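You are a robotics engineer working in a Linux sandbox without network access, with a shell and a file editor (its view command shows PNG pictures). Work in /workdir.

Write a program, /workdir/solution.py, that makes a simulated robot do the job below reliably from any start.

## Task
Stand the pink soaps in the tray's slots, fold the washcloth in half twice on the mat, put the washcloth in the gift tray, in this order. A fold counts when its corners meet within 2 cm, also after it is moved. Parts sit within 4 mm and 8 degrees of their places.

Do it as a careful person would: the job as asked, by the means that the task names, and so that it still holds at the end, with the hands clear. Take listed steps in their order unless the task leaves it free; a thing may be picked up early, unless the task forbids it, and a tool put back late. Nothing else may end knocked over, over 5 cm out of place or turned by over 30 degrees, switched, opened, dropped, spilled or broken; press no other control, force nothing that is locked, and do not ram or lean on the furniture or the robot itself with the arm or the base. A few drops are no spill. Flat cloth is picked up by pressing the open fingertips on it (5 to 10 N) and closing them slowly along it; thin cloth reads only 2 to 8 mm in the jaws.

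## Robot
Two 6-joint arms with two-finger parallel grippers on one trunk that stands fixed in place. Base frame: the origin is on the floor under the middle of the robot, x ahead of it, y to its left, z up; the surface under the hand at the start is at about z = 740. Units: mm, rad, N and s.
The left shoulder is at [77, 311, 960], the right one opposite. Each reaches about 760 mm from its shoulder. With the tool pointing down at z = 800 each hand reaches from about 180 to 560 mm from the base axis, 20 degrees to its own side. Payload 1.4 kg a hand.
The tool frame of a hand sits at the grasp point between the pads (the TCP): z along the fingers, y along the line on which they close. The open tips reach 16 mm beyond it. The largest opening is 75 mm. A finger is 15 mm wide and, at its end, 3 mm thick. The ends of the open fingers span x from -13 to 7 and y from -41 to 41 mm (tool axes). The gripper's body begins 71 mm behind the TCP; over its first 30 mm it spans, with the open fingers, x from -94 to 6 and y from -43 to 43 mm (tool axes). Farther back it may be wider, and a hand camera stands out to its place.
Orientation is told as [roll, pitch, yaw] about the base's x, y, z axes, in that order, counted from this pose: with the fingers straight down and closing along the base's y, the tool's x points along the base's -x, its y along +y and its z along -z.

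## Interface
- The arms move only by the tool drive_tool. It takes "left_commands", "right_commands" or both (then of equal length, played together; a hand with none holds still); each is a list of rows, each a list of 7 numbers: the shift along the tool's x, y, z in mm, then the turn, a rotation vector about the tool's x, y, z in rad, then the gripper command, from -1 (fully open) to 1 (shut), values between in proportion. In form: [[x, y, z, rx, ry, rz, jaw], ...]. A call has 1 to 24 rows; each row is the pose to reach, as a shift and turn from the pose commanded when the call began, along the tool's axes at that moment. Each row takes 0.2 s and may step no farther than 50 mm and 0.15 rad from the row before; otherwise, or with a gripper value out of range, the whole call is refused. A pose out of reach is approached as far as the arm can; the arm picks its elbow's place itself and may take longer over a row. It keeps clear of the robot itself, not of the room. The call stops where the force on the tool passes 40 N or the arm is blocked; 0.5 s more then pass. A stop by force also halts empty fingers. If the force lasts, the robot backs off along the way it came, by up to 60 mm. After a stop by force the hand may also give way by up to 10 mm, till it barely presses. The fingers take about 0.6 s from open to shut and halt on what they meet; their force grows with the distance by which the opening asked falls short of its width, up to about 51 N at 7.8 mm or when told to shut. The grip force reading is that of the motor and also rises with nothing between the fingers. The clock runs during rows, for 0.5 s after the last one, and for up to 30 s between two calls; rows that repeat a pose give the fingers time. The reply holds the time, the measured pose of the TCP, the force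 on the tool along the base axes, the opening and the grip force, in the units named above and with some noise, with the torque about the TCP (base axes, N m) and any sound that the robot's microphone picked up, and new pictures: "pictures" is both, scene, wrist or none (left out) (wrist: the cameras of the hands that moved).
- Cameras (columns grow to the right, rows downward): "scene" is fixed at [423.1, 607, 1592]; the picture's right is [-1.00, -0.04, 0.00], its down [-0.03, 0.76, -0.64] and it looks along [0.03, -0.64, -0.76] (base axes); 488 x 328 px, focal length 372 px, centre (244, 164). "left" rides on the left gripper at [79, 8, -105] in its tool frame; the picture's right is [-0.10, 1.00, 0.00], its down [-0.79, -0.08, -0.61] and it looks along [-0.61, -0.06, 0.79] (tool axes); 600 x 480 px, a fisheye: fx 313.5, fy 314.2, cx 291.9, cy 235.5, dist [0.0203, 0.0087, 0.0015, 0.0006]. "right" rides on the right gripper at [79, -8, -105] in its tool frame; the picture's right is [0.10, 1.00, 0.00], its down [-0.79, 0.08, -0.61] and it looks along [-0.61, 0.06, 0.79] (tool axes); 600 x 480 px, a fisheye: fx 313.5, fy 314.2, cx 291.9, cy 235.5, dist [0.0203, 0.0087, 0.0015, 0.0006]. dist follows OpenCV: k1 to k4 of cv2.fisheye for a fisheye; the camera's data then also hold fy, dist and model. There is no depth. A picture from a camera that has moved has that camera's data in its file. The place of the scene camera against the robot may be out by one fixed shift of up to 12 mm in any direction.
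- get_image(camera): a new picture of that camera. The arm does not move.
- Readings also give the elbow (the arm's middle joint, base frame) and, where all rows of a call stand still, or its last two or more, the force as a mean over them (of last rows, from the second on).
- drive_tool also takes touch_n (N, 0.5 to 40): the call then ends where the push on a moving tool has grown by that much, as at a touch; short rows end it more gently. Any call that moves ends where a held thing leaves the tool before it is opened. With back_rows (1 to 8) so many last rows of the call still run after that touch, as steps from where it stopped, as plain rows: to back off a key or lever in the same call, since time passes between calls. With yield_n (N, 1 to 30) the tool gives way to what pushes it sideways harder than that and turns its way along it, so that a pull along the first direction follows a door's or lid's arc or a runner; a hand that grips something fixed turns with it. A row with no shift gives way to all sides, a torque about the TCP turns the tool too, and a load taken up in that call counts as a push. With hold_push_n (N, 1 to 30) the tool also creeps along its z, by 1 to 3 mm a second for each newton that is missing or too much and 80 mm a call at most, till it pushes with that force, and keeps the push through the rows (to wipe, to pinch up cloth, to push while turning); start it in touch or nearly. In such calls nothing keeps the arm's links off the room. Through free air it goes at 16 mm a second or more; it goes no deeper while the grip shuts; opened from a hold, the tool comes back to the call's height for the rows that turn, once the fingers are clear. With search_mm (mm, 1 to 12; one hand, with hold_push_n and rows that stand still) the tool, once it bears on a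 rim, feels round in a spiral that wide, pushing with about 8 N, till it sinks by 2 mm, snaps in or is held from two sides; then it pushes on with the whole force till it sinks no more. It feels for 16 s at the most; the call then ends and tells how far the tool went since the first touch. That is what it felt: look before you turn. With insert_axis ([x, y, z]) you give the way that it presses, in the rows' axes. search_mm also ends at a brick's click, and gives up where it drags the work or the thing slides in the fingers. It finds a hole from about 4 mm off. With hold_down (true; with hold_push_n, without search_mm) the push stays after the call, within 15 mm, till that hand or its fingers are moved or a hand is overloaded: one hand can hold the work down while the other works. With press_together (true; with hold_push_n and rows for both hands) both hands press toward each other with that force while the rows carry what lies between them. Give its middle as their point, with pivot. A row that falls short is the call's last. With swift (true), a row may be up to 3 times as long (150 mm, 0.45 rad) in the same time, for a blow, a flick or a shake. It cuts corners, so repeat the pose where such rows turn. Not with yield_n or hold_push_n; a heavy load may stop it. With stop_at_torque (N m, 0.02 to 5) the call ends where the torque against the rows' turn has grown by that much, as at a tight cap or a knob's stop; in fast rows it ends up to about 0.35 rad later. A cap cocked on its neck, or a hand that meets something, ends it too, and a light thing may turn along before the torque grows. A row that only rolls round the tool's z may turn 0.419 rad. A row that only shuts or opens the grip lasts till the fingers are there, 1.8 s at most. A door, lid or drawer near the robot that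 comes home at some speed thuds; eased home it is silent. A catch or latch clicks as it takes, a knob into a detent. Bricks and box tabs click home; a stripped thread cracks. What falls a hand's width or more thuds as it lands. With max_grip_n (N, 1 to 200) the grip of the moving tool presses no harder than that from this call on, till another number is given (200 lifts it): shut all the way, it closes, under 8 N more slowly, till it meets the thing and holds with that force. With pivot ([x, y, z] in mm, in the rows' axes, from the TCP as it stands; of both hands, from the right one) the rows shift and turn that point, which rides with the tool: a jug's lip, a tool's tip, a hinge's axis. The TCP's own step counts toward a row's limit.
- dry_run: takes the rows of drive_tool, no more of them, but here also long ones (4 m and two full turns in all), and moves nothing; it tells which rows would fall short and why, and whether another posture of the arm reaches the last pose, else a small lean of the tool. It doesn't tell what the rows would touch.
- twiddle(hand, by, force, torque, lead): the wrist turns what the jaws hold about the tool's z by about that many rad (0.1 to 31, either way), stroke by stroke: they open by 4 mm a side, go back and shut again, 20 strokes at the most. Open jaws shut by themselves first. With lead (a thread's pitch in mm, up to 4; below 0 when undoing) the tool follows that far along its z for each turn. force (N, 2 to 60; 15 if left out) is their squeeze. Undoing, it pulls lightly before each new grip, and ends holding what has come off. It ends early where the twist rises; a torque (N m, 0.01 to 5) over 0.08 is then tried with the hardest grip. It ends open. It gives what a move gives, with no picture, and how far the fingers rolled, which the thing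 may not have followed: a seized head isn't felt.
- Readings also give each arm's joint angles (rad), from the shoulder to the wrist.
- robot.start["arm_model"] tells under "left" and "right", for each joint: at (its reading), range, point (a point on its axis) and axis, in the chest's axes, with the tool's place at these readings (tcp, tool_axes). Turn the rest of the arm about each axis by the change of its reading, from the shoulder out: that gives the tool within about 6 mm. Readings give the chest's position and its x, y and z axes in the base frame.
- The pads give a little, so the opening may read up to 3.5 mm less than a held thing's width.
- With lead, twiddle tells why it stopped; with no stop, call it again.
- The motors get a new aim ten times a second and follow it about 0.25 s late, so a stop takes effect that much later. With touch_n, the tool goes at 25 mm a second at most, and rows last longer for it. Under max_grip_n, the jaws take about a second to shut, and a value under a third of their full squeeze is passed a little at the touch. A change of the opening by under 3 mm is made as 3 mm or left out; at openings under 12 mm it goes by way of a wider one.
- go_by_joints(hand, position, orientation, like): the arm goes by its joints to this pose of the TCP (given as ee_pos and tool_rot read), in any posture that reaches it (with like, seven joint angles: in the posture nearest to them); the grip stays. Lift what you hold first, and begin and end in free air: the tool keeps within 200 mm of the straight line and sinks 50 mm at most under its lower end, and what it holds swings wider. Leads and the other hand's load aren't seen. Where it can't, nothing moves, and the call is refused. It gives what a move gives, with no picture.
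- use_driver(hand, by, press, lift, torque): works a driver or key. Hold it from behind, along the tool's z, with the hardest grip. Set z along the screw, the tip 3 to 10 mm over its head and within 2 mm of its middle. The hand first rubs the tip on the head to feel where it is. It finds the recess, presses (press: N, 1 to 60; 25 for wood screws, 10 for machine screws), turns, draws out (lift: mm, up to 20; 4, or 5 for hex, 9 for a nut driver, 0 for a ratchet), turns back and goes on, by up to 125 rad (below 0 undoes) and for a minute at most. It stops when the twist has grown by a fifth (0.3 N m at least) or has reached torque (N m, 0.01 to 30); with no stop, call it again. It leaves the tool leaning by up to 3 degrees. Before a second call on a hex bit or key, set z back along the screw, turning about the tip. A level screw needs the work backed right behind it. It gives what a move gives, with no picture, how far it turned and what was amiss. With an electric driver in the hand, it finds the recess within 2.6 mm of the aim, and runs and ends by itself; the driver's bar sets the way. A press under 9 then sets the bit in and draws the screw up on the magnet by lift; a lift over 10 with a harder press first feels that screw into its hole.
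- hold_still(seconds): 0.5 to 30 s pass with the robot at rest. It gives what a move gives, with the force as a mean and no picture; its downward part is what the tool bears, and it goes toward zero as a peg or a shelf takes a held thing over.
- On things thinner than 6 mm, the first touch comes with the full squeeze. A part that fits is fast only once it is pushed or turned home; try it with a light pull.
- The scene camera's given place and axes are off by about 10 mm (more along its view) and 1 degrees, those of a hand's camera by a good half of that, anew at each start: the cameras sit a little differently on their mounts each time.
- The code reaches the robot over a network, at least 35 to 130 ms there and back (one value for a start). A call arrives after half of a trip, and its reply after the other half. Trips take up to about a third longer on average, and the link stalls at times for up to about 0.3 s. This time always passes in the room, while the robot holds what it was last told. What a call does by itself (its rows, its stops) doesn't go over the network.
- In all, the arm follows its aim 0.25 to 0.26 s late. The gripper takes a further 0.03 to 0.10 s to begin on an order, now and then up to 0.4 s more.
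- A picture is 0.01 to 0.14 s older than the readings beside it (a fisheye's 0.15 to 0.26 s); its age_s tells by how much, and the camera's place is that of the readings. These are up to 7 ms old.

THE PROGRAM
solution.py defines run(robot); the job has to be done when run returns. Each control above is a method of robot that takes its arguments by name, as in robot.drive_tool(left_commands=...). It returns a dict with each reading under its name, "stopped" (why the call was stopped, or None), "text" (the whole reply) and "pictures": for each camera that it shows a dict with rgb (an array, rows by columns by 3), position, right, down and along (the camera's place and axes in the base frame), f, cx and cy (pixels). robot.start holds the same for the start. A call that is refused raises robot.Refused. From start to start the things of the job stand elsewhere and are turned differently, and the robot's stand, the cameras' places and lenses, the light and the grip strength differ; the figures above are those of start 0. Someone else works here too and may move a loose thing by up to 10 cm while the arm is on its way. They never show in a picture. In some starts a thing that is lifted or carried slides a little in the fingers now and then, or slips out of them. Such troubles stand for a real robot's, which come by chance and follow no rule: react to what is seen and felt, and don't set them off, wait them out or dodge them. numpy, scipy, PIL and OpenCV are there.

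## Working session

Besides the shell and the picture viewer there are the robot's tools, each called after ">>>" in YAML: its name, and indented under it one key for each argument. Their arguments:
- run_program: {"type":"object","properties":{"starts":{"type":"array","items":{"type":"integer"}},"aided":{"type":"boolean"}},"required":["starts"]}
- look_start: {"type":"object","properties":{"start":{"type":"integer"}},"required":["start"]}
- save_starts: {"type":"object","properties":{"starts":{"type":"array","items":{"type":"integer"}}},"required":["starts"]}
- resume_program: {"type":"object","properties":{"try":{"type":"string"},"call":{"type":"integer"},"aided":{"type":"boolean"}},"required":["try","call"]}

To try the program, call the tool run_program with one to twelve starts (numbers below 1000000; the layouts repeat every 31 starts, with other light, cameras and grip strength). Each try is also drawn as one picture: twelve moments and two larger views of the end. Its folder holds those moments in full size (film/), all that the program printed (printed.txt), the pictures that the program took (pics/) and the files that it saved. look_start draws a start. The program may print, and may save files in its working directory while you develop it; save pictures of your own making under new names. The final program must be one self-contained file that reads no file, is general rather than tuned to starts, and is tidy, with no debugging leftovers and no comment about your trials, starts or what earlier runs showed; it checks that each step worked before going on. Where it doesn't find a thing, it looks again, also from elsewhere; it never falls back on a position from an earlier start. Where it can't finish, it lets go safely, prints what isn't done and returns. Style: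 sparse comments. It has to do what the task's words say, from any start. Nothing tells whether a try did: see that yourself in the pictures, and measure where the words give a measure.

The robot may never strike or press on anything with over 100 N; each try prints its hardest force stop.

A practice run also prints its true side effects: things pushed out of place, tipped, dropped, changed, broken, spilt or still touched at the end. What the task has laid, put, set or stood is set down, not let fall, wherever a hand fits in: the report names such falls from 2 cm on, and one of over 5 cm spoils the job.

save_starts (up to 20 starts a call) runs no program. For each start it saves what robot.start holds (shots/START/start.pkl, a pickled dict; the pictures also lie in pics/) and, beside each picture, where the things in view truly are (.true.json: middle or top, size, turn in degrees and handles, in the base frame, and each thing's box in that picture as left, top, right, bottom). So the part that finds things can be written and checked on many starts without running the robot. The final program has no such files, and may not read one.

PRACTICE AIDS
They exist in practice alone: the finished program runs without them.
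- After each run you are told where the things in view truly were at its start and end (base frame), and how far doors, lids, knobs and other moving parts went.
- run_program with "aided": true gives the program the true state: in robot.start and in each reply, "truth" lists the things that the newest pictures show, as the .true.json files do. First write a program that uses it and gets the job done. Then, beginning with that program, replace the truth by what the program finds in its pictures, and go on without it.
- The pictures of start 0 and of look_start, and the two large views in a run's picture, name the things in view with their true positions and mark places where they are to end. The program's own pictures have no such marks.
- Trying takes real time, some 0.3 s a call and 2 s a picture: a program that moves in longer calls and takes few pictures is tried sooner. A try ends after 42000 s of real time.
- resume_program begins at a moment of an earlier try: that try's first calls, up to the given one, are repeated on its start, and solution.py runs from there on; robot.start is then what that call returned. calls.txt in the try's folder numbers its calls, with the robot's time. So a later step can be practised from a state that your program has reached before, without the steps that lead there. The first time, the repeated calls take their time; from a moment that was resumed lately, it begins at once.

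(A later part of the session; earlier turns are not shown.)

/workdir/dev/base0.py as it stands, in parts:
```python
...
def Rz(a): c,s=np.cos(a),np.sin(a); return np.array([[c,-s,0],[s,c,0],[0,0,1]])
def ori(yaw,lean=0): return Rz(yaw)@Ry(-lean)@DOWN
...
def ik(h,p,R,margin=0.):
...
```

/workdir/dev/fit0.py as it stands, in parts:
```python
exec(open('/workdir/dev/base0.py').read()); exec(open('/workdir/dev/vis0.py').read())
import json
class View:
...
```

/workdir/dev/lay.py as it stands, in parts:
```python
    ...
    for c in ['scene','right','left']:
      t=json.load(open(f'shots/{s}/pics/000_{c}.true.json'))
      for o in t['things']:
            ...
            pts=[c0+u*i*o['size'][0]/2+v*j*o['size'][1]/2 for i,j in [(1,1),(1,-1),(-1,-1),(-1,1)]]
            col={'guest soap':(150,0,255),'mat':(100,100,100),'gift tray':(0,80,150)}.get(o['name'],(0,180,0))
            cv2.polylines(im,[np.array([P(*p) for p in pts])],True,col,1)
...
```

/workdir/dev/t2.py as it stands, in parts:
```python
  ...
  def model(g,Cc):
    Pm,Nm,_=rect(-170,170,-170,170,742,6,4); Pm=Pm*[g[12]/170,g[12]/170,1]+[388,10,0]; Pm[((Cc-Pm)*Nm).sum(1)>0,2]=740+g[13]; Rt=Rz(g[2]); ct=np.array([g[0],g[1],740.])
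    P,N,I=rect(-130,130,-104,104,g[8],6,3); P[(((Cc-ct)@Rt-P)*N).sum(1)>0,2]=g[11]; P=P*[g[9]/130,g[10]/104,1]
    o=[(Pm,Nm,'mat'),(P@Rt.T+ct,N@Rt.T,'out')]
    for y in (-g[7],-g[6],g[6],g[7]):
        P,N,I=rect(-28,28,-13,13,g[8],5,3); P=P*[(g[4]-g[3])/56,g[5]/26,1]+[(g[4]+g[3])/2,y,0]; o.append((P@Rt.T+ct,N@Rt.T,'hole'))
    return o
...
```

View /workdir/out/a.png

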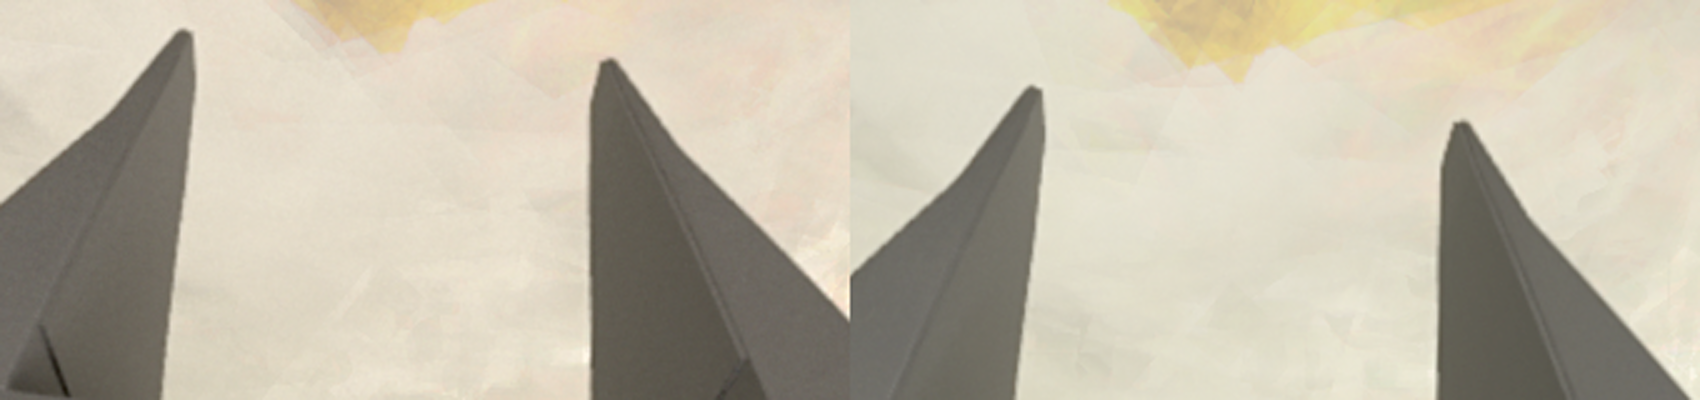

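```bash
cd /workdir; cat > dev/t6.py <<'E'
exec(open('/workdir/dev/base0.py').read()); import json
def things(s):
    o={}
    for c in ['scene','right','left']:
        for t in json.load(open(f'shots/{s}/pics/000_{c}.true.json'))['things']: o[(t['name'],tuple(t.get('centre',t.get('top'))))]=t
    return list(o.values())
def best(h,p,yaw,k):
    sh=np.array([14 if h=='right' else 5,0,0])
    ls=[l for l in sorted(range(-30,70,5),key=abs) for kk in (k,k+2) if all(ik(h,p+sh+[0,0,dz],ori(yaw+kk*np.pi/2,np.radians(l)),0.04) is not None for dz in (0,40))]
    return ls[0] if ls else 99
for s in range(31):
    T=things(s); tr=[t for t in T if t['name']=='gift tray' and 'centre' in t][0]; a=np.radians(tr['yaw'])
    o=f'{s:2d} slots(RA,RB,LA,LB)'
    for y in (-75,-25,25,75):
        p=np.r_[tr['centre'][:2],790]+Rz(a)@[94,y,0]; o+=' '+str([best(h,p,a,k) for h in ('right','left') for k in (0,1)]).replace('99','-').replace(' ','')
    o+='  soaps'
    for t in T:
        if t['name']=='guest soap': o+=' '+str([best(h,np.r_[t['centre'][:2],785],np.radians(t['yaw']),k) for h in ('right','left') for k in (0,1)]).replace('99','-').replace(' ','')
    print(o)
E
python3 dev/t6.py
```

```text
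 0 slots(RA,RB,LA,LB) [25,-,-,-] [25,-,-,-] [25,-,-,-] [30,-,-,-]  soaps [45,-,0,0] [-,-,5,0] [-,25,0,0] [-,50,5,0]
 1 slots(RA,RB,LA,LB) [-,30,65,-] [-,20,55,-] [0,10,45,65] [0,0,35,55]  soaps [35,35,0,0] [-,60,10,0] [-,65,30,50] [35,-,0,0]
 2 slots(RA,RB,LA,LB) [15,-,-,-] [15,-,-,-] [15,-10,-,-] [20,-15,-,-]  soaps [-20,15,0,0] [35,35,0,0] [30,-,0,0] [-,55,0,0]
 3 slots(RA,RB,LA,LB) [0,15,55,-] [0,0,50,-] [0,0,50,-] [0,0,50,-]  soaps [30,-,0,0] [55,-,5,0] [-,-,40,-] [65,-,-15,25]
 4 slots(RA,RB,LA,LB) [0,0,-,-] [0,0,-,-] [0,0,-,-] [0,0,-,-]  soaps [0,0,25,60] [-,50,-,-] [50,65,-,-] [20,25,-,60]
 5 slots(RA,RB,LA,LB) [0,0,-,-] [0,0,-,-] [0,5,-,-] [-10,20,-,-]  soaps [40,65,0,0] [50,-,0,0] [-,-,0,0] [-,-,15,0]
 6 slots(RA,RB,LA,LB) [-,45,-,-] [60,30,-,-] [-10,20,-,-] [0,10,-,-]  soaps [30,60,0,0] [-,-,0,10] [-,15,0,0] [60,-,-,25]
 7 slots(RA,RB,LA,LB) [0,5,-,-] [0,0,-,-] [0,0,-,65] [0,0,55,55]  soaps [25,-,0,0] [-,30,0,0] [-10,15,0,0] [-,-,50,-]
 8 slots(RA,RB,LA,LB) [0,0,-,-] [0,0,-,-] [0,0,-,-] [0,0,-,-]  soaps [25,-,-15,15] [15,15,55,-] [-,55,-,-] [25,25,-,-]
 9 slots(RA,RB,LA,LB) [30,-,-,-] [30,-,-,-] [35,-,-,-] [40,-,-,-]  soaps [35,-,0,0] [-,-,25,-] [-,45,0,0] [65,-,0,0]
10 slots(RA,RB,LA,LB) [0,0,-,-] [0,0,-,-] [0,0,-,-] [0,0,-,-]  soaps [-5,20,0,0] [65,45,0,0] [55,50,0,0] [-,-,25,-]
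11 slots(RA,RB,LA,LB) [0,10,-,-] [-,25,-,-] [-,35,-,-] [-,45,-,-]  soaps [30,30,0,0] [65,-,0,0] [-,55,0,0] [45,45,0,0]
12 slots(RA,RB,LA,LB) [0,0,-,-] [0,0,-,-] [10,10,-,-] [-10,20,-,-]  soaps [-,55,0,0] [40,45,0,0] [50,50,0,0] [-,-,20,-]
13 slots(RA,RB,LA,LB) [40,60,-,-] [30,55,-,-] [25,50,-,-] [20,-30,-,-]  soaps [35,30,0,0] [65,-,5,0] [65,60,0,0] [-,-,-,25]
14 slots(RA,RB,LA,LB) [0,0,35,-] [0,0,30,-] [0,0,30,-] [0,0,30,-]  soaps [25,-25,0,0] [-,45,0,0] [-,-,35,30] [50,65,0,0]
15 slots(RA,RB,LA,LB) [-,-,-,-] [65,-,-,-] [50,-,-,55] [45,-,-,40]  soaps [-,25,0,0] [40,-,0,0] [-,-,10,0] [-,45,0,0]
16 slots(RA,RB,LA,LB) [0,0,-,45] [0,0,-,60] [0,0,-,-] [0,0,-,-]  soaps [30,-,0,0] [25,-,0,0] [15,-5,0,0] [50,-,0,0]
17 slots(RA,RB,LA,LB) [20,-20,-,-] [15,-10,-,-] [15,0,-,-] [15,0,-,65]  soaps [65,50,0,0] [-,-,0,0] [35,-,0,0] [-,-,0,0]
18 slots(RA,RB,LA,LB) [0,0,-,-] [0,0,-,-] [0,10,-,-] [-,25,-,-]  soaps [30,-,0,0] [-,-,25,-] [45,-,0,0] [-,-,60,25]
19 slots(RA,RB,LA,LB) [-25,25,-,-] [0,15,65,-] [0,0,60,-] [0,0,60,-]  soaps [-,-,40,-] [35,-,0,0] [-,-,15,15] [-,-,0,5]
20 slots(RA,RB,LA,LB) [0,0,-,55] [0,0,-,-] [0,0,-,-] [0,5,-,-]  soaps [40,-,0,0] [-,-,30,-] [-,65,0,0] [-,-,0,5]
21 slots(RA,RB,LA,LB) [0,0,-,-] [0,0,-,-] [0,0,-,-] [10,5,-,-]  soaps [25,-25,-,25] [0,10,65,55] [25,-,-,-] [60,50,-,-]
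22 slots(RA,RB,LA,LB) [0,0,-,-] [0,0,-,-] [0,0,-,-] [0,0,-,60]  soaps [10,10,0,15] [-,40,-,-] [20,-30,-,-] [60,30,-,-]
23 slots(RA,RB,LA,LB) [5,0,-,-] [5,0,-,-] [5,0,-,-] [10,0,-,-]  soaps [-,20,0,0] [-,-,35,-] [40,-,0,0] [-,-,5,0]
24 slots(RA,RB,LA,LB) [20,-,-,-] [20,-,-,-] [25,-,-,-] [25,-,-,-]  soaps [-,30,0,0] [-,60,0,0] [-,-,30,-] [25,-,0,0]
25 slots(RA,RB,LA,LB) [5,0,-,-] [10,0,-,-] [15,0,-,-] [20,-5,-,-]  soaps [0,15,0,0] [35,35,0,0] [55,35,0,0] [65,-,65,55]
26 slots(RA,RB,LA,LB) [0,0,-,50] [0,0,-,65] [0,0,-,-] [0,0,-,-]  soaps [60,-,0,0] [35,-,0,0] [-,55,0,0] [-,-,15,0]
27 slots(RA,RB,LA,LB) [10,0,-,-] [10,0,-,-] [10,0,-,-] [15,0,-,-]  soaps [-,35,0,0] [40,45,0,0] [-,-,25,-30] [-,-,0,0]
28 slots(RA,RB,LA,LB) [0,0,30,-] [0,0,30,-] [0,0,30,-] [0,0,30,-]  soaps [65,55,0,0] [-,-,25,20] [-,-,0,0] [50,-,0,0]
29 slots(RA,RB,LA,LB) [0,0,-,-] [0,0,-,-] [0,0,-,-] [0,0,-,-]  soaps [-,40,0,0] [65,-,0,0] [-,-,0,10] [-,-,65,-]
30 slots(RA,RB,LA,LB) [30,-,-,-] [30,-,-,-] [25,-,-,-] [25,-,-,-]  soaps [30,65,0,0] [-,30,0,0] [-,-,-10,20] [55,-,-,25]
```

```bash
cd /workdir; python3 - <<'E'
exec(open('/workdir/dev/fit0.py').read())
rows=[]
for s,box in ((24,(290,50,460,330)),(25,(290,50,460,330)),(12,(290,50,460,330))):
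    d=pickle.load(open(f'/workdir/shots/{s}/start.pkl','rb')); v=View(d['pictures']['left']); x0,y0,x1,y1=box
    a=np.clip(v.rgb[y0:y1,x0:x1,::-1]*200/v.level,0,255); r=np.clip(v.ch[y0:y1,x0:x1,0]*400+80,0,255); b=np.clip(-v.ch[y0:y1,x0:x1,1]*400+80,0,255)
    rows.append(np.hstack([a,np.dstack([r]*3),np.dstack([b]*3)]))
cv2.imwrite('out/a.png',cv2.resize(np.hstack(rows).astype(np.uint8),None,fx=1.3,fy=1.3,interpolation=cv2.INTER_CUBIC))
d=pickle.load(open(f'/workdir/shots/24/start.pkl','rb')); v=View(d['pictures']['left'])
np.set_printoptions(precision=2,suppress=True,linewidth=250)
print(v.F[88,335:400:2].T)
E
```

```text
[[ 70.85  64.72  63.46  77.22  87.7  126.84 138.2  102.25  90.27  99.72 119.74 137.   143.89 144.08 141.02 127.12 122.4  120.74 151.33 134.07 102.24 103.38 105.18 104.8  142.55 154.05 138.74 148.01 181.15 176.13 170.38 172.05 174.19]
 [  0.04   0.05   0.1    0.16   0.14   0.07   0.12   0.34   0.51   0.41   0.23   0.11   0.06   0.07   0.11   0.2    0.27   0.26   0.14   0.21   0.44   0.51   0.5    0.45   0.23   0.18   0.26   0.2    0.08   0.02   0.01   0.     0.  ]
 [ -0.07  -0.09  -0.1   -0.09  -0.11  -0.09  -0.07  -0.08  -0.07  -0.05  -0.06  -0.07  -0.07  -0.07  -0.06  -0.06  -0.04  -0.04  -0.04  -0.06  -0.06  -0.04  -0.04  -0.06  -0.05  -0.03  -0.02  -0.02  -0.02  -0.02   0.     0.02   0.02]]
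```

View /workdir/out/a.png

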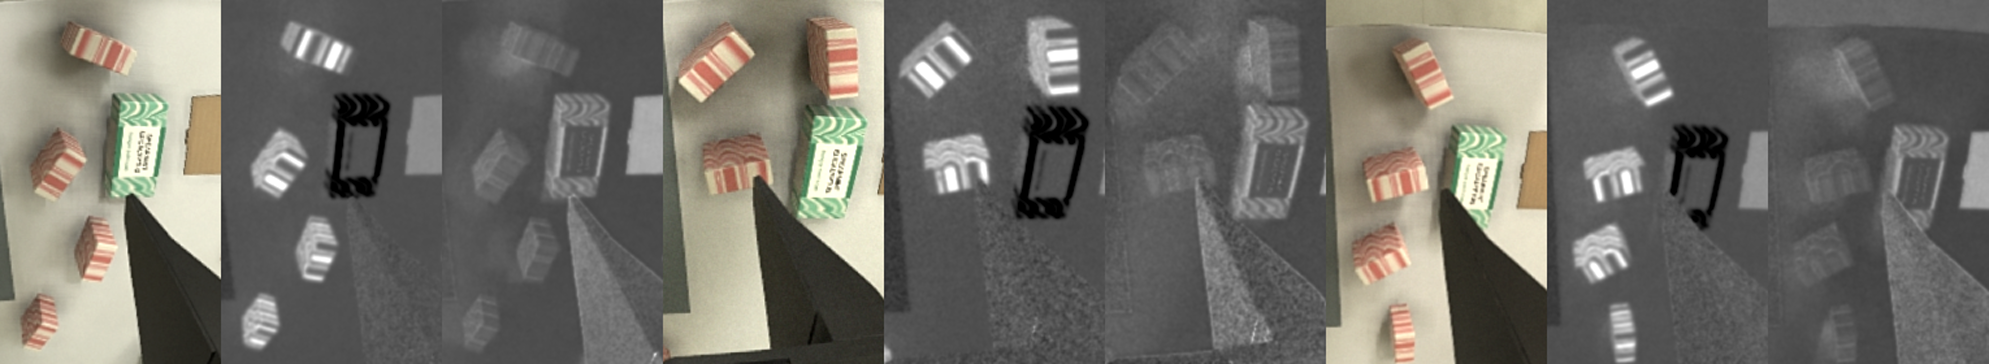

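```bash
cd /workdir; mkdir -p src
cat > src/a_geometry.py <<'E'
"""Stand the soaps in the tray, spread the washcloth, fold it twice and lay it in the tray.

Lengths are in mm and angles in rad; a pose is a pair (position, rotation matrix) in the base frame.
"""
import itertools

import cv2
import numpy as np
from scipy import ndimage

TABLE_Z = 740.0
MAT_Z = 742.0
MAT_HALF = 170.0
TRAY_HALF = np.array([130.0, 104.0])
TRAY_HEIGHT = 30.0
TRAY_FLOOR = 5.0
SLOT_X = 94.0
SLOT_YS = (-75.0, -25.0, 25.0, 75.0)
SLOT_HALF = np.array([28.0, 13.0])
BED_X = -34.0
BED_HALF = np.array([90.0, 98.0])
SOAP_HALF = np.array([27.0, 12.0, 27.0])
FINGER_REACH = 16.0
FULL_OPENING = 75.0

UP = np.array([0.0, 0.0, 1.0])
TOOL_DOWN = np.diag([-1.0, 1.0, -1.0])


class Trouble(Exception):
    """A step could not be done."""


# ---------------------------------------------------------------- geometry

def rot(vector):
    return cv2.Rodrigues(np.asarray(vector, float))[0]


def rotvec(R):
    return cv2.Rodrigues(np.ascontiguousarray(R, float))[0].ravel()


def rot_x(a):
    c, s = np.cos(a), np.sin(a)
    return np.array([[1, 0, 0], [0, c, -s], [0, s, c]])


def rot_y(a):
    c, s = np.cos(a), np.sin(a)
    return np.array([[c, 0, s], [0, 1, 0], [-s, 0, c]])


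def rot_z(a):
    c, s = np.cos(a), np.sin(a)
    return np.array([[c, -s, 0], [s, c, 0], [0, 0, 1]])


def norm(v):
    return np.linalg.norm(v, axis=-1)


def unit(v):
    v = np.asarray(v, float)
    return v / np.maximum(norm(v), 1e-9)[..., None]


def wrap(a, period=2 * np.pi):
    return (a + period / 2) % period - period / 2


def heading(v):
    return np.arctan2(v[1], v[0])


def at_height(p, z):
    return np.array([p[0], p[1], z], float)


def hand_turn(yaw, lean=0.0):
    """Fingers down, turned by yaw, their tips swung by lean away from the camera's side."""
    return rot_z(yaw) @ rot_y(-lean) @ TOOL_DOWN


def compose(a, b):
    return a[0] + a[1] @ b[0], a[1] @ b[1]


def inverse(a):
    return -a[1].T @ a[0], a[1].T


def shifted(pose, by):
    return pose[0] + by, pose[1]


def blend(a, b, t):
    return a[0] + t * (b[0] - a[0]), rot(t * rotvec(b[1] @ a[1].T)) @ a[1]


def to_world(pose, points):
    return np.asarray(points, float) @ pose[1].T + pose[0]


def to_local(pose, points):
    return (np.asarray(points, float) - pose[0]) @ pose[1]


def twist(axis, through, about):
    return np.r_[np.cross(axis, about - through), axis]


def frame_twists(pose, about):
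    """How a point and its axes move with shifts and turns along the axes of pose."""
    return [np.r_[a, 0, 0, 0] for a in pose[1].T] + [twist(a, pose[0], about) for a in pose[1].T]


# ---------------------------------------------------------------- arm kinematics

SIDE = {"left": 1, "right": -1}
JOINT_LOW = np.array([-2.583, -1.535, 0.40, -1.535, 0.035, -2.059])
JOINT_HIGH = np.array([3.019, 2.059, 3.054, 1.535, 3.106, 2.059])
UPPER_ARM, FOREARM, WRIST_LINK = 264.0, np.array([245.0, 0.0, 60.0]), 74.0
WRIST_TO_TCP = np.array([44.0, 0.0, 166.3])
FLANGE = np.array([[0.0, 0.0, 1.0], [0.0, 1.0, 0.0], [-1.0, 0.0, 0.0]])


def arm_base(side):
    return np.array([60.0, 300.0 * side, 960.0])


def chain(side, q):
    """The tool's pose, a point on each joint's axis, and the axes."""
    R = rot_z(-side * q[0])
    axes = [-side * UP] + [R[:, 1]] * 3
    points = [arm_base(side), arm_base(side) + 20 * R[:, 0]]
    for angle, link in zip((q[1], q[2] - np.pi / 2, q[3]), (UPPER_ARM * UP, FOREARM, [WRIST_LINK, 0, 0])):
        R = R @ rot_y(angle)
        points.append(points[-1] + R @ link)
    axes.append(side * R[:, 2])
    R = R @ rot_z(side * (q[4] - np.pi / 2))
    axes.append(-side * R[:, 0])
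    R = R @ rot_x(-side * q[5]) @ FLANGE
    return (points[-1] + R @ WRIST_TO_TCP, R), np.array(points + points[-1:]), np.array(axes)


def solve_joints(side, pose):
    """Elbow-up joint angles for a pose, regardless of their limits; None beyond the arm's length."""
    wrist = pose[0] - pose[1] @ WRIST_TO_TCP - arm_base(side)
    azimuth = heading(wrist)
    M = rot_z(-azimuth) @ pose[1] @ FLANGE.T
    pitch = np.arctan2(-M[2, 0], M[0, 0])
    r = np.hypot(wrist[0], wrist[1]) - 20 - WRIST_LINK * np.cos(pitch)
    z = wrist[2] + WRIST_LINK * np.sin(pitch)
    fore = np.hypot(FOREARM[0], FOREARM[2])
    cosine = (r * r + z * z - UPPER_ARM ** 2 - fore ** 2) / (2 * UPPER_ARM * fore)
    if abs(cosine) > 1:
        return None
    bend = np.arccos(cosine)
    q2 = np.arctan2(r, z) - np.arctan2(fore * np.sin(bend), UPPER_ARM + fore * np.cos(bend))
    q3 = bend + np.arctan2(FOREARM[2], FOREARM[0])
    return np.array([-side * azimuth, q2, q3, pitch - q2 - q3 + np.pi / 2,
                     np.pi / 2 + side * np.arcsin(np.clip(M[1, 0], -1, 1)),
                     -side * np.arctan2(-M[1, 2], M[1, 1])])


def joint_margin(q):
    return -1.0 if q is None else float(min((q - JOINT_LOW).min(), (JOINT_HIGH - q).min()))


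E
cat > src/b_vision.py <<'E'
# ---------------------------------------------------------------- pictures

def sample(image, pixels):
    pixels = np.asarray(pixels, np.float32)
    shape = pixels.shape[:-1]
    out = cv2.remap(image, pixels.reshape(-1, shape[-1], 2), None, cv2.INTER_LINEAR,
                    borderMode=cv2.BORDER_CONSTANT, borderValue=0)
    return out.reshape(shape + image.shape[2:])


def disc(radius):
    return cv2.getStructuringElement(cv2.MORPH_ELLIPSE, (2 * int(radius) + 1,) * 2)


def ramp(x, low, high):
    return np.clip((x - low) / (high - low), 0, 1).astype(np.float32)


def given_pose(picture):
    axes = np.array([picture["right"], picture["down"], picture["along"]], float).T
    return np.array(picture["position"], float), rot(rotvec(axes))


class Grid:
    """A level raster over the table, indexed by x and then y."""

    def __init__(self, centre, half, step):
        self.step = step
        self.origin = np.asarray(centre[:2], float) - half
        self.shape = tuple(np.round(2 * np.broadcast_to(half, 2) / step).astype(int) + 1)
        self.xy = self.origin + step * np.moveaxis(np.indices(self.shape), 0, -1)

    def points(self, z):
        return np.dstack([self.xy, np.broadcast_to(float(z), self.shape)])

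    def place(self, index):
        return self.origin + self.step * np.asarray(index, float)

    def read(self, image, points):
        index = (np.asarray(points)[..., :2] - self.origin) / self.step
        return sample(image.astype(np.float32), np.atleast_2d(index[..., ::-1])).reshape(index.shape[:-1])

    def box(self, pose, half):
        local = to_local(pose, self.points(pose[0][2]))
        return (np.abs(local[..., :2]) <= half[:2]).all(-1)


class View:
    """A picture with its camera's pose. red and blue are log colour ratios against green, zero on the table."""

    def __init__(self, picture, pose, white=None, hidden=None):
        self.pose = pose
        self.focal = np.array([picture["f"], picture.get("fy", picture["f"])], float)
        self.centre = np.array([picture["cx"], picture["cy"]], float)
        self.dist = picture.get("dist")
        rgb = picture["rgb"].astype(np.float32)
        smooth = np.log(cv2.GaussianBlur(rgb, (0, 0), 0.8) + 2)
        chroma = smooth[..., [0, 2]] - smooth[..., 1:2]
        self.rgb = cv2.GaussianBlur(rgb, (0, 0), 0.5)
        self.grey = self.rgb.mean(2)
        self.level = np.percentile(self.grey, 85)
        self.white = self.table_colour(chroma) if white is None else white
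        self.red, self.blue = np.moveaxis((chroma - self.white).astype(np.float32), 2, 0)
        self.open = np.ones_like(self.grey) if hidden is None else (~hidden).astype(np.float32)
        self.open[self.grey < 0.06 * self.level] = 0
        self.lit = ramp(self.grey, 0.1 * self.level, 0.2 * self.level)

    def table_colour(self, chroma):
        pixels = self.project(Grid((500, -50), np.array([250, 450]), 8).points(TABLE_Z))
        grey, colour = sample(self.grey, pixels).ravel(), sample(chroma, pixels).reshape(-1, 2)
        plain = (grey > 5) & (colour[:, 1] > -0.35) & (colour[:, 0] - colour[:, 1] < 0.45)
        return np.median(colour[plain & (grey >= np.percentile(grey[plain], 60))], axis=0)

    def bend(self, angle):
        k, s = self.dist, angle * angle
        return 1 + s * (k[0] + s * (k[1] + s * (k[2] + s * k[3])))

    def project(self, points):
        X = to_local(self.pose, points)
        if self.dist is None:
            return X[..., :2] / np.maximum(X[..., 2:], 1e-3) * self.focal + self.centre
        radius = norm(X[..., :2]) + 1e-9
        angle = np.arctan2(radius, X[..., 2])
        return X[..., :2] * (angle * self.bend(angle) / radius)[..., None] * self.focal + self.centre

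    def rays(self, pixels):
        m = (np.asarray(pixels, float) - self.centre) / self.focal
        radius = norm(m) + 1e-9
        angle = np.arctan(radius)
        if self.dist is not None:
            for _ in range(8):
                angle = radius / self.bend(angle)
        local = np.concatenate([m * (np.sin(angle) / radius)[..., None], np.cos(angle)[..., None]], -1)
        return local @ self.pose[1].T

    def on_plane(self, pixels, z):
        rays = self.rays(pixels)
        return self.pose[0] + rays * ((z - self.pose[0][2]) / np.minimum(rays[..., 2], -1e-3))[..., None]

    def look_up(self, image, points):
        return sample(image, self.project(points))

    def sees(self, points):
        return self.look_up(self.open, points) > 0.9

    def wood(self):
        hue = -self.blue / np.maximum(self.red, 0.02)
        return ramp(self.red, 0.1, 0.16) * ramp(hue, 0.8, 1.1) * ramp(-hue, -2.7, -2.3) * self.lit

    def yellow(self):
        return ramp(-self.blue, 0.22, 0.34) * ramp(-self.blue - 2.4 * self.red, -0.04, 0.04) * self.lit

    def green(self):
        return ramp(-self.red, 0.14, 0.22) * self.lit

    def pink(self):
        return ramp(self.red + 0.8 * self.blue, 0.05, 0.13) * ramp(self.red, 0.08, 0.14) * self.lit

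    def plain(self):
        return ramp(-np.abs(self.red + 0.02), -0.13, -0.08) * ramp(-np.abs(self.blue), -0.18, -0.12) * self.lit


# ---------------------------------------------------------------- fitting outlines

def outline(corners, step, inset=2.0):
    """Points along a closed outline, and its direction at each."""
    points, directions = [], []
    for a, b in zip(corners, np.roll(corners, -1, axis=0)):
        length = norm(b - a)
        along = np.linspace(inset, length - inset, max(int(length / step), 2))
        points.append(a + along[:, None] * (b - a) / length)
        directions.append(np.tile((b - a) / length, (len(along), 1)))
    return np.vstack(points), np.vstack(directions)


def level_outline(centre, half, step):
    """Points round a level rectangle, with the direction along it and the one out of it."""
    corners = np.array([[1, -1, 0], [1, 1, 0], [-1, 1, 0], [-1, -1, 0]]) * [half[0], half[1], 0] + centre
    points, along = outline(corners.astype(float), step, 2.5)
    return points, along, np.cross(along, UP)


def mat_model(eye):
    points, along, out = level_outline([0, 0, 0], [MAT_HALF] * 2, 6)
    points[((eye - points) * out).sum(1) > 0, 2] -= 1.5
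    return [(points, along, out, is_mat_edge)]


def tray_model(eye):
    points, along, out = level_outline([0, 0, TRAY_HEIGHT], TRAY_HALF, 5)
    points[((eye - points) * out).sum(1) > 0, 2] = 0
    slots = [level_outline([SLOT_X, y, TRAY_HEIGHT], SLOT_HALF, 3) for y in SLOT_YS]
    return [(points, along, out, is_tray_edge), (*map(np.vstack, zip(*slots)), is_slot_edge)]


def soap_model(eye):
    """The edges between a face that is turned to the eye and one that is not."""
    points, along, out = [], [], []
    for axis, a, b in itertools.product(range(3), (-1, 1), (-1, 1)):
        first, second, direction = np.roll(np.eye(3), -axis - 1, axis=0)
        middle = (a * first + b * second) * SOAP_HALF
        if (a * first @ (eye - middle) > 0) != (b * second @ (eye - middle) > 0):
            for t in np.arange(2 - SOAP_HALF[axis], SOAP_HALF[axis] - 1.9, 1.25):
                points.append(middle + t * direction)
                along.append(direction)
                out.append(a * first + b * second)
    return [(np.array(points), np.array(along), np.array(out), is_soap_edge)]


def is_mat_edge(inside, outside):
    ratio = np.log((outside.grey + 1e-3) / (inside.grey + 1e-3))
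    return ((ratio > 0.2) & (ratio < 1.0) & (inside.grey > 0.22) & (np.abs(inside.red + 0.06) < 0.07)
            & (np.abs(inside.blue - 0.02) < 0.11) & (np.abs(outside.red) < 0.07) & (np.abs(outside.blue) < 0.12))


def is_wood(side):
    return (side.red > 0.12) & (side.blue < -0.9 * side.red) & (side.blue > -2.6 * side.red)


def is_tray_edge(inside, outside):
    return is_wood(inside) & (outside.red < 0.09) & (outside.blue > -0.17) & (outside.grey > 0.25)


def is_slot_edge(inside, outside):
    return is_wood(outside) & (inside.red > 0.08) & (inside.blue < -0.6 * inside.red) & (outside.grey > 1.12 * inside.grey)


def is_soap_edge(inside, outside):
    pink_inside, pink_outside = (side.red + 0.8 * side.blue for side in (inside, outside))
    return (pink_inside > 0.07) & (pink_outside < 0.06) & (outside.soap < 0.5) & (outside.grey > 0.2) & (inside.grey > 0.15)


class Shades:
    def __init__(self, values):
        self.grey, self.red, self.blue, self.soap = np.moveaxis(values, -1, 0)


def soap_mask(view, distance):
    """The soaps with their pale stripes filled in, as seen from that far."""
    radius = np.clip(5.5 * view.focal[0] / distance, 2, 16)
    return cv2.morphologyEx(view.pink(), cv2.MORPH_CLOSE, disc(radius))


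def trace_edges(view, layers, points, along, out, test, reach):
    """For each model point: the outward normal in the picture, the edge's offset along it, whether one was found."""
    pixels = view.project(points)
    tangent = unit(view.project(points + 0.5 * along) - pixels)
    normal = tangent[:, ::-1] * [1, -1]
    normal *= np.sign(((view.project(points + 0.5 * out) - pixels) * normal).sum(1))[:, None]
    line = pixels[:, None] + np.arange(-reach - 4, reach + 5)[None, :, None] * normal[:, None]
    profile = [sum(sample(layer, line + s * tangent[:, None]) for s in (-1.2, 0, 1.2)) / 3 for layer in layers]
    colour, shades, clear = profile
    slope = norm(colour[:, 4:-2] - colour[:, 2:-4])
    before, here, after = slope[:, :-2], slope[:, 1:-1], slope[:, 2:]
    good = (here >= before) & (here > after) & (here > 0.3 * norm(colour[:, 7:-1] - colour[:, 1:-7]))
    good &= test(Shades(shades[:, 1:-7]), Shades(shades[:, 7:-1])) & (np.minimum(clear[:, 1:-7], clear[:, 7:-1]) > 0.99)
    offsets = np.arange(-reach, reach + 1)
    merit = good * here * np.exp(-(offsets / reach) ** 2)
    best = (np.arange(len(points)), merit.argmax(1))
    a, b, c = before[best], here[best], after[best]
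    offset = offsets[best[1]] + np.clip(0.5 * (a - c) / np.minimum(a - 2 * b + c, -1e-9), -0.5, 0.5)
    return normal, offset, merit[best] > 0, clear[:, reach + 4] > 0.99


class Fit:
    """A model laid onto the edges in some views. The guess is trusted within sigmas along the given axes."""

    def __init__(self, views, model, guess, sigmas, reaches, axes=np.eye(3)):
        self.pose = guess
        turn = np.kron(np.eye(2), axes)
        prior = turn @ np.diag(np.asarray(sigmas, float) ** -2) @ turn.T
        layers = []
        for view in views:
            soap = soap_mask(view, norm(view.pose[0] - guess[0])) if model is soap_model else 0 * view.grey
            layers.append((view.rgb, np.dstack([view.grey / view.level, view.red, view.blue, soap]).astype(np.float32), view.open))
        for reach in reaches:
            rows, offsets = self.measure(views, layers, model, reach)
            drift = np.r_[self.pose[0] - guess[0], rotvec(self.pose[1] @ guess[1].T)]
            step = np.zeros(6)
            for scale in (reach, reach / 2, reach / 4, reach / 6, reach / 8):
                weights = 1 / (1 + ((offsets - rows @ step) / max(scale, 0.5)) ** 2) / max(reach / 3, 1) ** 2
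                self.information = rows.T @ (rows * weights[:, None])
                step = np.linalg.solve(self.information + prior, rows.T @ (weights * offsets) - prior @ drift)
            self.pose = self.pose[0] + step[:3], rot(step[3:]) @ self.pose[1]
        self.support = int((np.abs(offsets - rows @ step) < 1.0).sum())
        self.spread = np.sqrt(np.diag(np.linalg.inv(self.information + prior)))

    def measure(self, views, layers, model, reach):
        rows, offsets, self.in_sight = [], [], 0
        self.marks = []  #dev
        for view, layer in zip(views, layers):
            for points, along, out, test in model(to_local(self.pose, view.pose[0])):
                points, along, out = to_world(self.pose, points), along @ self.pose[1].T, out @ self.pose[1].T
                normal, offset, found, in_sight = trace_edges(view, layer, points, along, out, test, reach)
                pixels = view.project(points)
                slope = np.stack([((view.project(points + 0.1 * e) - pixels) * normal).sum(1) for e in np.eye(3)], 1) / 0.1
                rows.append(np.hstack([slope, np.cross(points - self.pose[0], slope)])[found])
                offsets.append(offset[found])
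                self.in_sight += int(in_sight.sum())
                self.marks.append((view, pixels, pixels + offset[:, None] * normal, found))  #dev
        return np.vstack(rows), np.concatenate(offsets)


# ---------------------------------------------------------------- finding things

WORK_AREA = ((470, -130), np.array([400, 640]))


def match_shape(grid, images, template, radius, turns):
    """The best score at each cell, and the turn that gives it. template(x, y) gives one weight map per image."""
    span = np.arange(-int(radius / grid.step), int(radius / grid.step) + 1) * grid.step
    X, Y = np.meshgrid(span, span, indexing="ij")
    best, best_turn = np.full(grid.shape, -np.inf), np.zeros(grid.shape)
    for turn in turns:
        c, s = np.cos(turn), np.sin(turn)
        weights = template(c * X + s * Y, c * Y - s * X)
        score = sum(cv2.filter2D(image.astype(np.float32), -1, weight.astype(np.float32), borderType=cv2.BORDER_CONSTANT)
                    for image, weight in zip(images, weights))
        best_turn[score > best] = turn
        best = np.maximum(best, score)
    return best, best_turn


def share(region):
    return region / max(region.sum(), 1)


def box_distance(x, y, half):
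    return np.maximum(np.abs(x) - half[0], np.abs(y) - half[1])


def peaks(grid, score, turn, z, count, apart):
    score = score.copy()
    for _ in range(count):
        index = np.unravel_index(score.argmax(), score.shape)
        yield score[index], (at_height(grid.place(index), z), rot_z(turn[index]))
        score[norm(grid.xy - grid.place(index)) < apart] = -np.inf


def find_mat(view):
    """The mat's fit in one view, its x axis leading away from the robot; None if it doesn't show."""
    grid = Grid(*WORK_AREA, 6)
    points = grid.points(MAT_Z)
    plain = view.look_up(view.plain() * view.open, points)
    shade = np.log(np.maximum(view.look_up(view.grey, points), 1) / view.level)
    teal = plain * ramp(-view.look_up(cv2.blur(view.red, (5, 5)), points), 0.015, 0.04) * ramp(shade, -1.6, -1.3)
    bright = plain * ramp(shade, -0.65, -0.3)

    def template(x, y):
        d = box_distance(x, y, [MAT_HALF] * 2)
        inner, outer = share((d < 0) & (d > -20)), share((d > 0) & (d < 20))
        return inner - outer, outer - inner, 2 * share(d < 0)

    score, turn = match_shape(grid, [teal, bright, view.look_up(view.yellow(), points)], template, 275, np.arange(0, np.pi / 2, 0.05))
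    fits = []
    for _, (centre, R) in peaks(grid, score, turn, MAT_Z, 3, 50):
        guess = centre, rot_z(heading(centre) + wrap(heading(R[:, 0]) - heading(centre), np.pi / 2))
        scale = view.focal[0] / norm(view.pose[0] - centre)
        reaches = [max(int(r * scale), 3) for r in (40, 28, 18, 10, 6, 3, 3)]
        fits.append(Fit([view], mat_model, guess, [30, 30, 25, 0.07, 0.07, 0.1], reaches))
    fit = max(fits, key=lambda f: f.support)
    return fit if fit.support >= 70 else None


def find_tray(views):
    """The tray's fit in some views; None if it doesn't show."""
    grid = Grid(*WORK_AREA, 5)
    woods, darks, seen = [], [], []
    for view in views:
        wood, top = view.wood(), grid.points(TABLE_Z + TRAY_HEIGHT)
        covered = view.look_up(np.maximum(1 - view.lit * view.open, view.pink()), top)
        seen.append(view.look_up(np.ones_like(wood), top) * (1 - covered))
        woods.append(np.minimum(view.look_up(wood, top), view.look_up(np.maximum(wood, 1 - view.lit), grid.points(TABLE_Z + 3))))
        shade = np.log(view.look_up(view.grey, top) + 2)
        darks.append(ramp(cv2.morphologyEx(shade, cv2.MORPH_BLACKHAT, disc(4)), 0.1, 0.4) * view.look_up(np.maximum(wood, 1 - view.lit), top))
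    total = np.maximum(sum(seen), 1)
    wood = sum(s * (2 * w - 1) for s, w in zip(seen, woods)) / total
    dark = sum(s * d for s, d in zip(seen, darks)) / total

    def template(x, y):
        d = box_distance(x, y, TRAY_HALF)
        slots = np.any([box_distance(x - SLOT_X, y - slot, SLOT_HALF) < 0 for slot in SLOT_YS], axis=0)
        return share(d < 0) - 0.7 * share((d > 0) & (d < 25)), share(slots) - share((d < 0) & (x > 55) & ~slots)

    score, turn = match_shape(grid, [wood, dark], template, 200, np.arange(0, 2 * np.pi, 0.07))
    guesses = [compose(pose, (np.zeros(3), rot_z(flip))) for _, pose in peaks(grid, score, turn, TABLE_Z, 2, 80) for flip in (0, np.pi)]
    fit = max((Fit(views, tray_model, guess, [15, 15, 3, 0.015, 0.015, 0.1], (8, 5, 4, 3, 3)) for guess in guesses), key=lambda f: f.support)
    return fit if fit.support >= max(100, 0.3 * fit.in_sight) else None


def fingertips(greys):
    """The pixels of the two open fingertips and the mask of the gripper, from pictures at various poses."""
    grey = np.percentile(greys, 80, axis=0).astype(np.float32)
    local = cv2.GaussianBlur(cv2.dilate(grey, disc(45)), (0, 0), 10)
    dark = cv2.morphologyEx((grey < 0.5 * np.minimum(local, np.percentile(grey, 70))).astype(np.uint8), cv2.MORPH_OPEN, disc(1))
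    labels, _ = ndimage.label(dark)
    height, width = grey.shape
    gripper = labels == np.bincount(labels[-60:, width // 3:2 * width // 3].ravel())[1:].argmax() + 1
    tips = []
    for first, last in ((width // 5, width // 2), (width // 2, 4 * width // 5)):
        top = np.nonzero(gripper[:, first:last].any(1))[0][0]
        rows, columns = np.nonzero(gripper[top:top + 4, first:last])
        tips.append([first + columns.mean(), top + rows.mean()])
    return np.array(tips), gripper


E
cat > dev/lib.py <<'E'
import glob,pickle,json,time,os,sys
for _f in sorted(glob.glob('/workdir/src/*.py')): exec(compile(open(_f).read(),_f,'exec'))
exec(compile(open('/workdir/dev/hooks.py').read(),'hooks','exec'))
np.set_printoptions(precision=2,suppress=True,linewidth=220)
def things(s):
    o={}
    for c in ['scene','right','left']:
        for t in json.load(open(f'/workdir/shots/{s%31}/pics/000_{c}.true.json'))['things']: o[(t['name'],tuple(t.get('centre',t.get('top'))))]=t
    return list(o.values())
def sheet(ims,n,f=1.0,name='out/a.png'):
    h=max(i.shape[0] for i in ims); w=max(i.shape[1] for i in ims)
    ims=[np.pad(i if i.ndim==3 else np.dstack([i]*3),((0,h-i.shape[0]),(0,w-i.shape[1]),(0,0))) for i in ims]
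    while len(ims)%n: ims.append(ims[0]*0)
    im=np.vstack([np.hstack(ims[i:i+n]) for i in range(0,len(ims),n)]).astype(np.uint8)
    cv2.imwrite('/workdir/'+name,cv2.resize(im,None,fx=f,fy=f,interpolation=cv2.INTER_AREA if f<1 else cv2.INTER_CUBIC))
E
cat > dev/hooks.py <<'E'
import pickle, os, time
np.set_printoptions(precision=2,suppress=True,linewidth=220)
_T={'t':0.0,'n':0,'k':0}
def note(*a):
    s=' '.join(f'{x:.2f}' if isinstance(x,(float,np.floating)) else str(x) for x in a)
    if '/runs/' in os.getcwd():
        with open('log.txt','a') as f: f.write(f"[{_T['n']} {_T['t']:.0f}s] {s}\n")
    else: print(s)
def keep(name,obj):
    if '/runs/' in os.getcwd():
        _T['k']+=1
        with open(f"k{_T['k']:03d}_{name}.pkl",'wb') as f: pickle.dump(obj,f)
def bgr(view): return np.clip(view.rgb[:,:,::-1]*190/view.level,0,255).astype(np.uint8)
def show_fit(fit,k=2,crop=False):
    out=[]
    for v in dict.fromkeys(m[0] for m in fit.marks):
        im=cv2.resize(bgr(v),None,fx=k,fy=k,interpolation=cv2.INTER_CUBIC)
        for m in fit.marks:
            if m[0] is not v: continue
            for a,b,f in zip(*m[1:]):
                if np.abs(a).max()>2000: continue
                cv2.circle(im,tuple(np.int32((a*k+(k-1)/2)*8)),7,(0,255,0) if f else (255,80,0),-1,cv2.LINE_AA,3)
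                if f: cv2.circle(im,tuple(np.int32((b*k+(k-1)/2)*8)),5,(0,0,255),-1,cv2.LINE_AA,3)
        if crop:
            P=np.vstack([m[1] for m in fit.marks if m[0] is v]); c=np.int32((P.min(0)+P.max(0))/2*k); r=int(crop*k)
            c=np.clip(c,0,im.shape[1::-1]); im=np.pad(im,((r,r),(r,r),(0,0)))[c[1]:c[1]+2*r,c[0]:c[0]+2*r]
        out.append(im)
    return out
def snap(name,im):
    if '/runs/' in os.getcwd():
        _T['k']+=1; cv2.imwrite(f"d{_T['k']:03d}_{name}.jpg",im,[cv2.IMWRITE_JPEG_QUALITY,88])
E
cat > dev/t7.py <<'E'
exec(open('/workdir/dev/lib.py').read())
bad=[]
for s in range(31):
    d=pickle.load(open(f'/workdir/shots/{s}/start.pkl','rb')); T=things(s); o=f'{s:2d}'
    mat=[t for t in T if t['name']=='mat'][0]; tr=[t for t in T if t['name']=='gift tray' and 'centre' in t][0]
    t0=time.time()
    for c in ('scene','right'):
        v=View(d['pictures'][c],given_pose(d['pictures'][c])); f=find_mat(v)
        if f is None: o+=f' {c} NO MAT'; continue
        o+=f' {c} mat {f.support:3d} {(f.pose[0]-mat["top"]).round()}'
        v.pose=compose((np.array(mat['top']),rot_z(np.radians(mat['yaw']+90))),compose(inverse(f.pose),v.pose))
        g=find_tray([v])
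        o+=' NO TRAY' if g is None else f' tray {g.support}/{g.in_sight} {(g.pose[0]-tr["centre"])[:2].round()} {np.degrees(wrap(heading(g.pose[1][:,0])-np.radians(tr["yaw"]))):.1f}'
    print(o,f'{time.time()-t0:.1f}s')
E
python3 dev/t7.py
```

```text
 0 scene mat 162 [10.  4.  6.] tray 314/394 [ 0. -1.] -0.6 right mat 145 [ 7. -1.  2.] tray 178/394 [ 0. -0.] -0.4 1.2s
 1 scene mat 149 [-14.  14.  12.] tray 359/394 [ 1. -2.] 0.2 right mat 155 [  9. -10.  -6.] tray 314/394 [ 4. -0.] -0.3 1.2s
 2 scene mat 166 [8. 8. 5.] tray 394/394 [-2. -8.] 0.2 right mat 151 [ 12. -18.  -9.] tray 239/394 [ 1. -1.] 0.7 1.2s
 3 scene mat 151 [ 4. -7. -9.] tray 322/394 [ 1. -3.] -0.5 right mat 141 [-5.  8.  4.] tray 342/394 [0. 0.] -0.1 1.2s
 4 scene mat 199 [-1.  2. 20.] tray 176/372 [-1. -1.] 0.1 right mat 190 [-11.   4.   3.] tray 111/272 [ 3. 33.] 90.3 1.2s
 5 scene mat 161 [ 1. -7. -7.] tray 309/394 [ 0. -7.] -0.8 right mat 142 [ -0.  16. -19.] tray 325/394 [ 0. -1.] -0.4 1.2s
 6 scene mat 173 [23. -3. -5.] tray 366/393 [ 1. -1.] 0.5 right mat 141 [ -6.   1. -12.] tray 248/394 [ 0. -1.] 0.2 1.2s
 7 scene mat 126 [10.  1.  4.] tray 339/394 [ 1. -5.] 1.1 right mat 125 [-13. -16.  -1.] tray 237/394 [ 1. -1.] -0.1 1.2s
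 8 scene mat 162 [-25.  12.  -2.] tray 240/394 [-3. -1.] -0.2 right mat 137 [  5. -13.   8.] NO TRAY 1.2s
 9 scene mat 149 [ -2. -13.  -1.] tray 339/394 [  1. -12.] 0.2 right mat 141 [-4.  9.  9.] tray 168/394 [-0.  0.] -0.2 1.2s
10 scene mat 141 [ -7. -23.  15.] tray 273/394 [  0. -10.] -1.5 right mat 145 [ 1. 11.  8.] tray 367/394 [ 0. -0.] -0.5 1.2s
11 scene mat 162 [-2.  7.  4.] tray 304/394 [-1. -7.] 0.8 right mat 138 [-15.  10.  11.] tray 171/394 [1. 0.] -0.1 1.2s
12 scene mat 149 [ 2. -8.  1.] tray 254/385 [ 1. -6.] -1.6 right mat 146 [-16.  -5.  -5.] tray 249/394 [ 1. -1.] -0.9 1.2s
13 scene mat 172 [ 0. -6. -0.] tray 357/394 [-0. -5.] 0.3 right mat 152 [  8. -11.  -1.] tray 180/394 [-0. -1.] 0.3 1.2s
14 scene mat 145 [-16. -10.  -8.] tray 137/394 [-89. -53.] -1.4 right mat 148 [19.  7.  5.] tray 309/394 [0. 0.] 0.1 1.2s
15 scene mat 145 [-27. -10.  -1.] tray 279/388 [ 1. -2.] -0.3 right mat 141 [ 3. 15. -5.] tray 167/394 [3. 0.] 0.1 1.2s
16 scene mat 218 [  2.  15. -10.] tray 307/394 [-0. -2.] -0.3 right mat 171 [-10.  -3.   9.] tray 327/394 [ 0. -1.] -0.1 1.2s
17 scene mat 200 [ 7. 14. -0.] tray 349/394 [ 1. -6.] -0.1 right mat 196 [-1. -0.  0.] tray 195/394 [1. 0.] -0.3 1.2s
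18 scene mat 168 [ 19. -12.   4.] tray 303/394 [-0. -6.] -0.0 right mat 161 [11. -6.  5.] tray 224/394 [ 0. -1.] -0.1 1.2s
19 scene mat 173 [16. -2. -5.] tray 370/394 [ 2. -2.] 0.3 right mat 152 [-1.  4. -2.] tray 325/394 [ 1. -0.] -0.5 1.1s
20 scene mat 155 [-11. -10.  -3.] tray 305/394 [-2. -4.] 1.3 right mat 143 [20. -4. 27.] tray 360/394 [0. 0.] 0.3 1.2s
21 scene mat 167 [ 25.  16. -20.] tray 294/394 [-2. -3.] -0.7 right mat 155 [-5. -5. 11.] tray 153/167 [ 1. -1.] -0.1 1.2s
22 scene mat 160 [-16.   9. -18.] tray 274/394 [-1. -5.] -0.2 right mat 130 [ 7.  1. 10.] tray 271/304 [-0. -0.] -0.4 1.2s
23 scene mat 188 [-15.  -8.   2.] tray 381/394 [ -1. -10.] 0.8 right mat 172 [-26.  -1.   8.] tray 289/394 [0. 0.] 0.4 1.2s
24 scene mat 149 [ 5.  7. 16.] tray 357/394 [ -0. -12.] -0.1 right mat 137 [ -2.  -1. -13.] tray 233/394 [0. 0.] -0.5 1.2s
25 scene mat 141 [ 11.  -5. -17.] tray 321/394 [-2. -8.] -0.1 right mat 139 [25.  5.  5.] tray 280/394 [ 0. -0.] -0.4 1.2s
26 scene mat 153 [  7. -17.   6.] tray 285/394 [ 1. -3.] 0.4 right mat 124 [  3.  -4. -14.] tray 352/394 [ 0. -0.] -0.1 1.2s
27 scene mat 185 [  7. -13. -10.] tray 302/394 [ 1. -4.] -0.2 right mat 201 [-19. -14. -14.] tray 194/394 [1. 0.] 0.3 1.2s
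28 scene mat 166 [ 5. -2. -7.] tray 368/386 [-1. -2.] 0.4 right mat 146 [-10. -10.  -3.] tray 328/394 [ 0. -0.] 0.5 1.2s
29 scene mat 168 [-25.  -7. -12.] tray 299/394 [ 1. -5.] -0.5 right mat 158 [-3. -3. -4.] tray 368/394 [ 0. -0.] 0.2 1.2s
30 scene mat 154 [-1. -4. -8.] tray 354/394 [-0. -7.] 0.3 right mat 142 [ 0. -2. -6.] NO TRAY 1.2s
```

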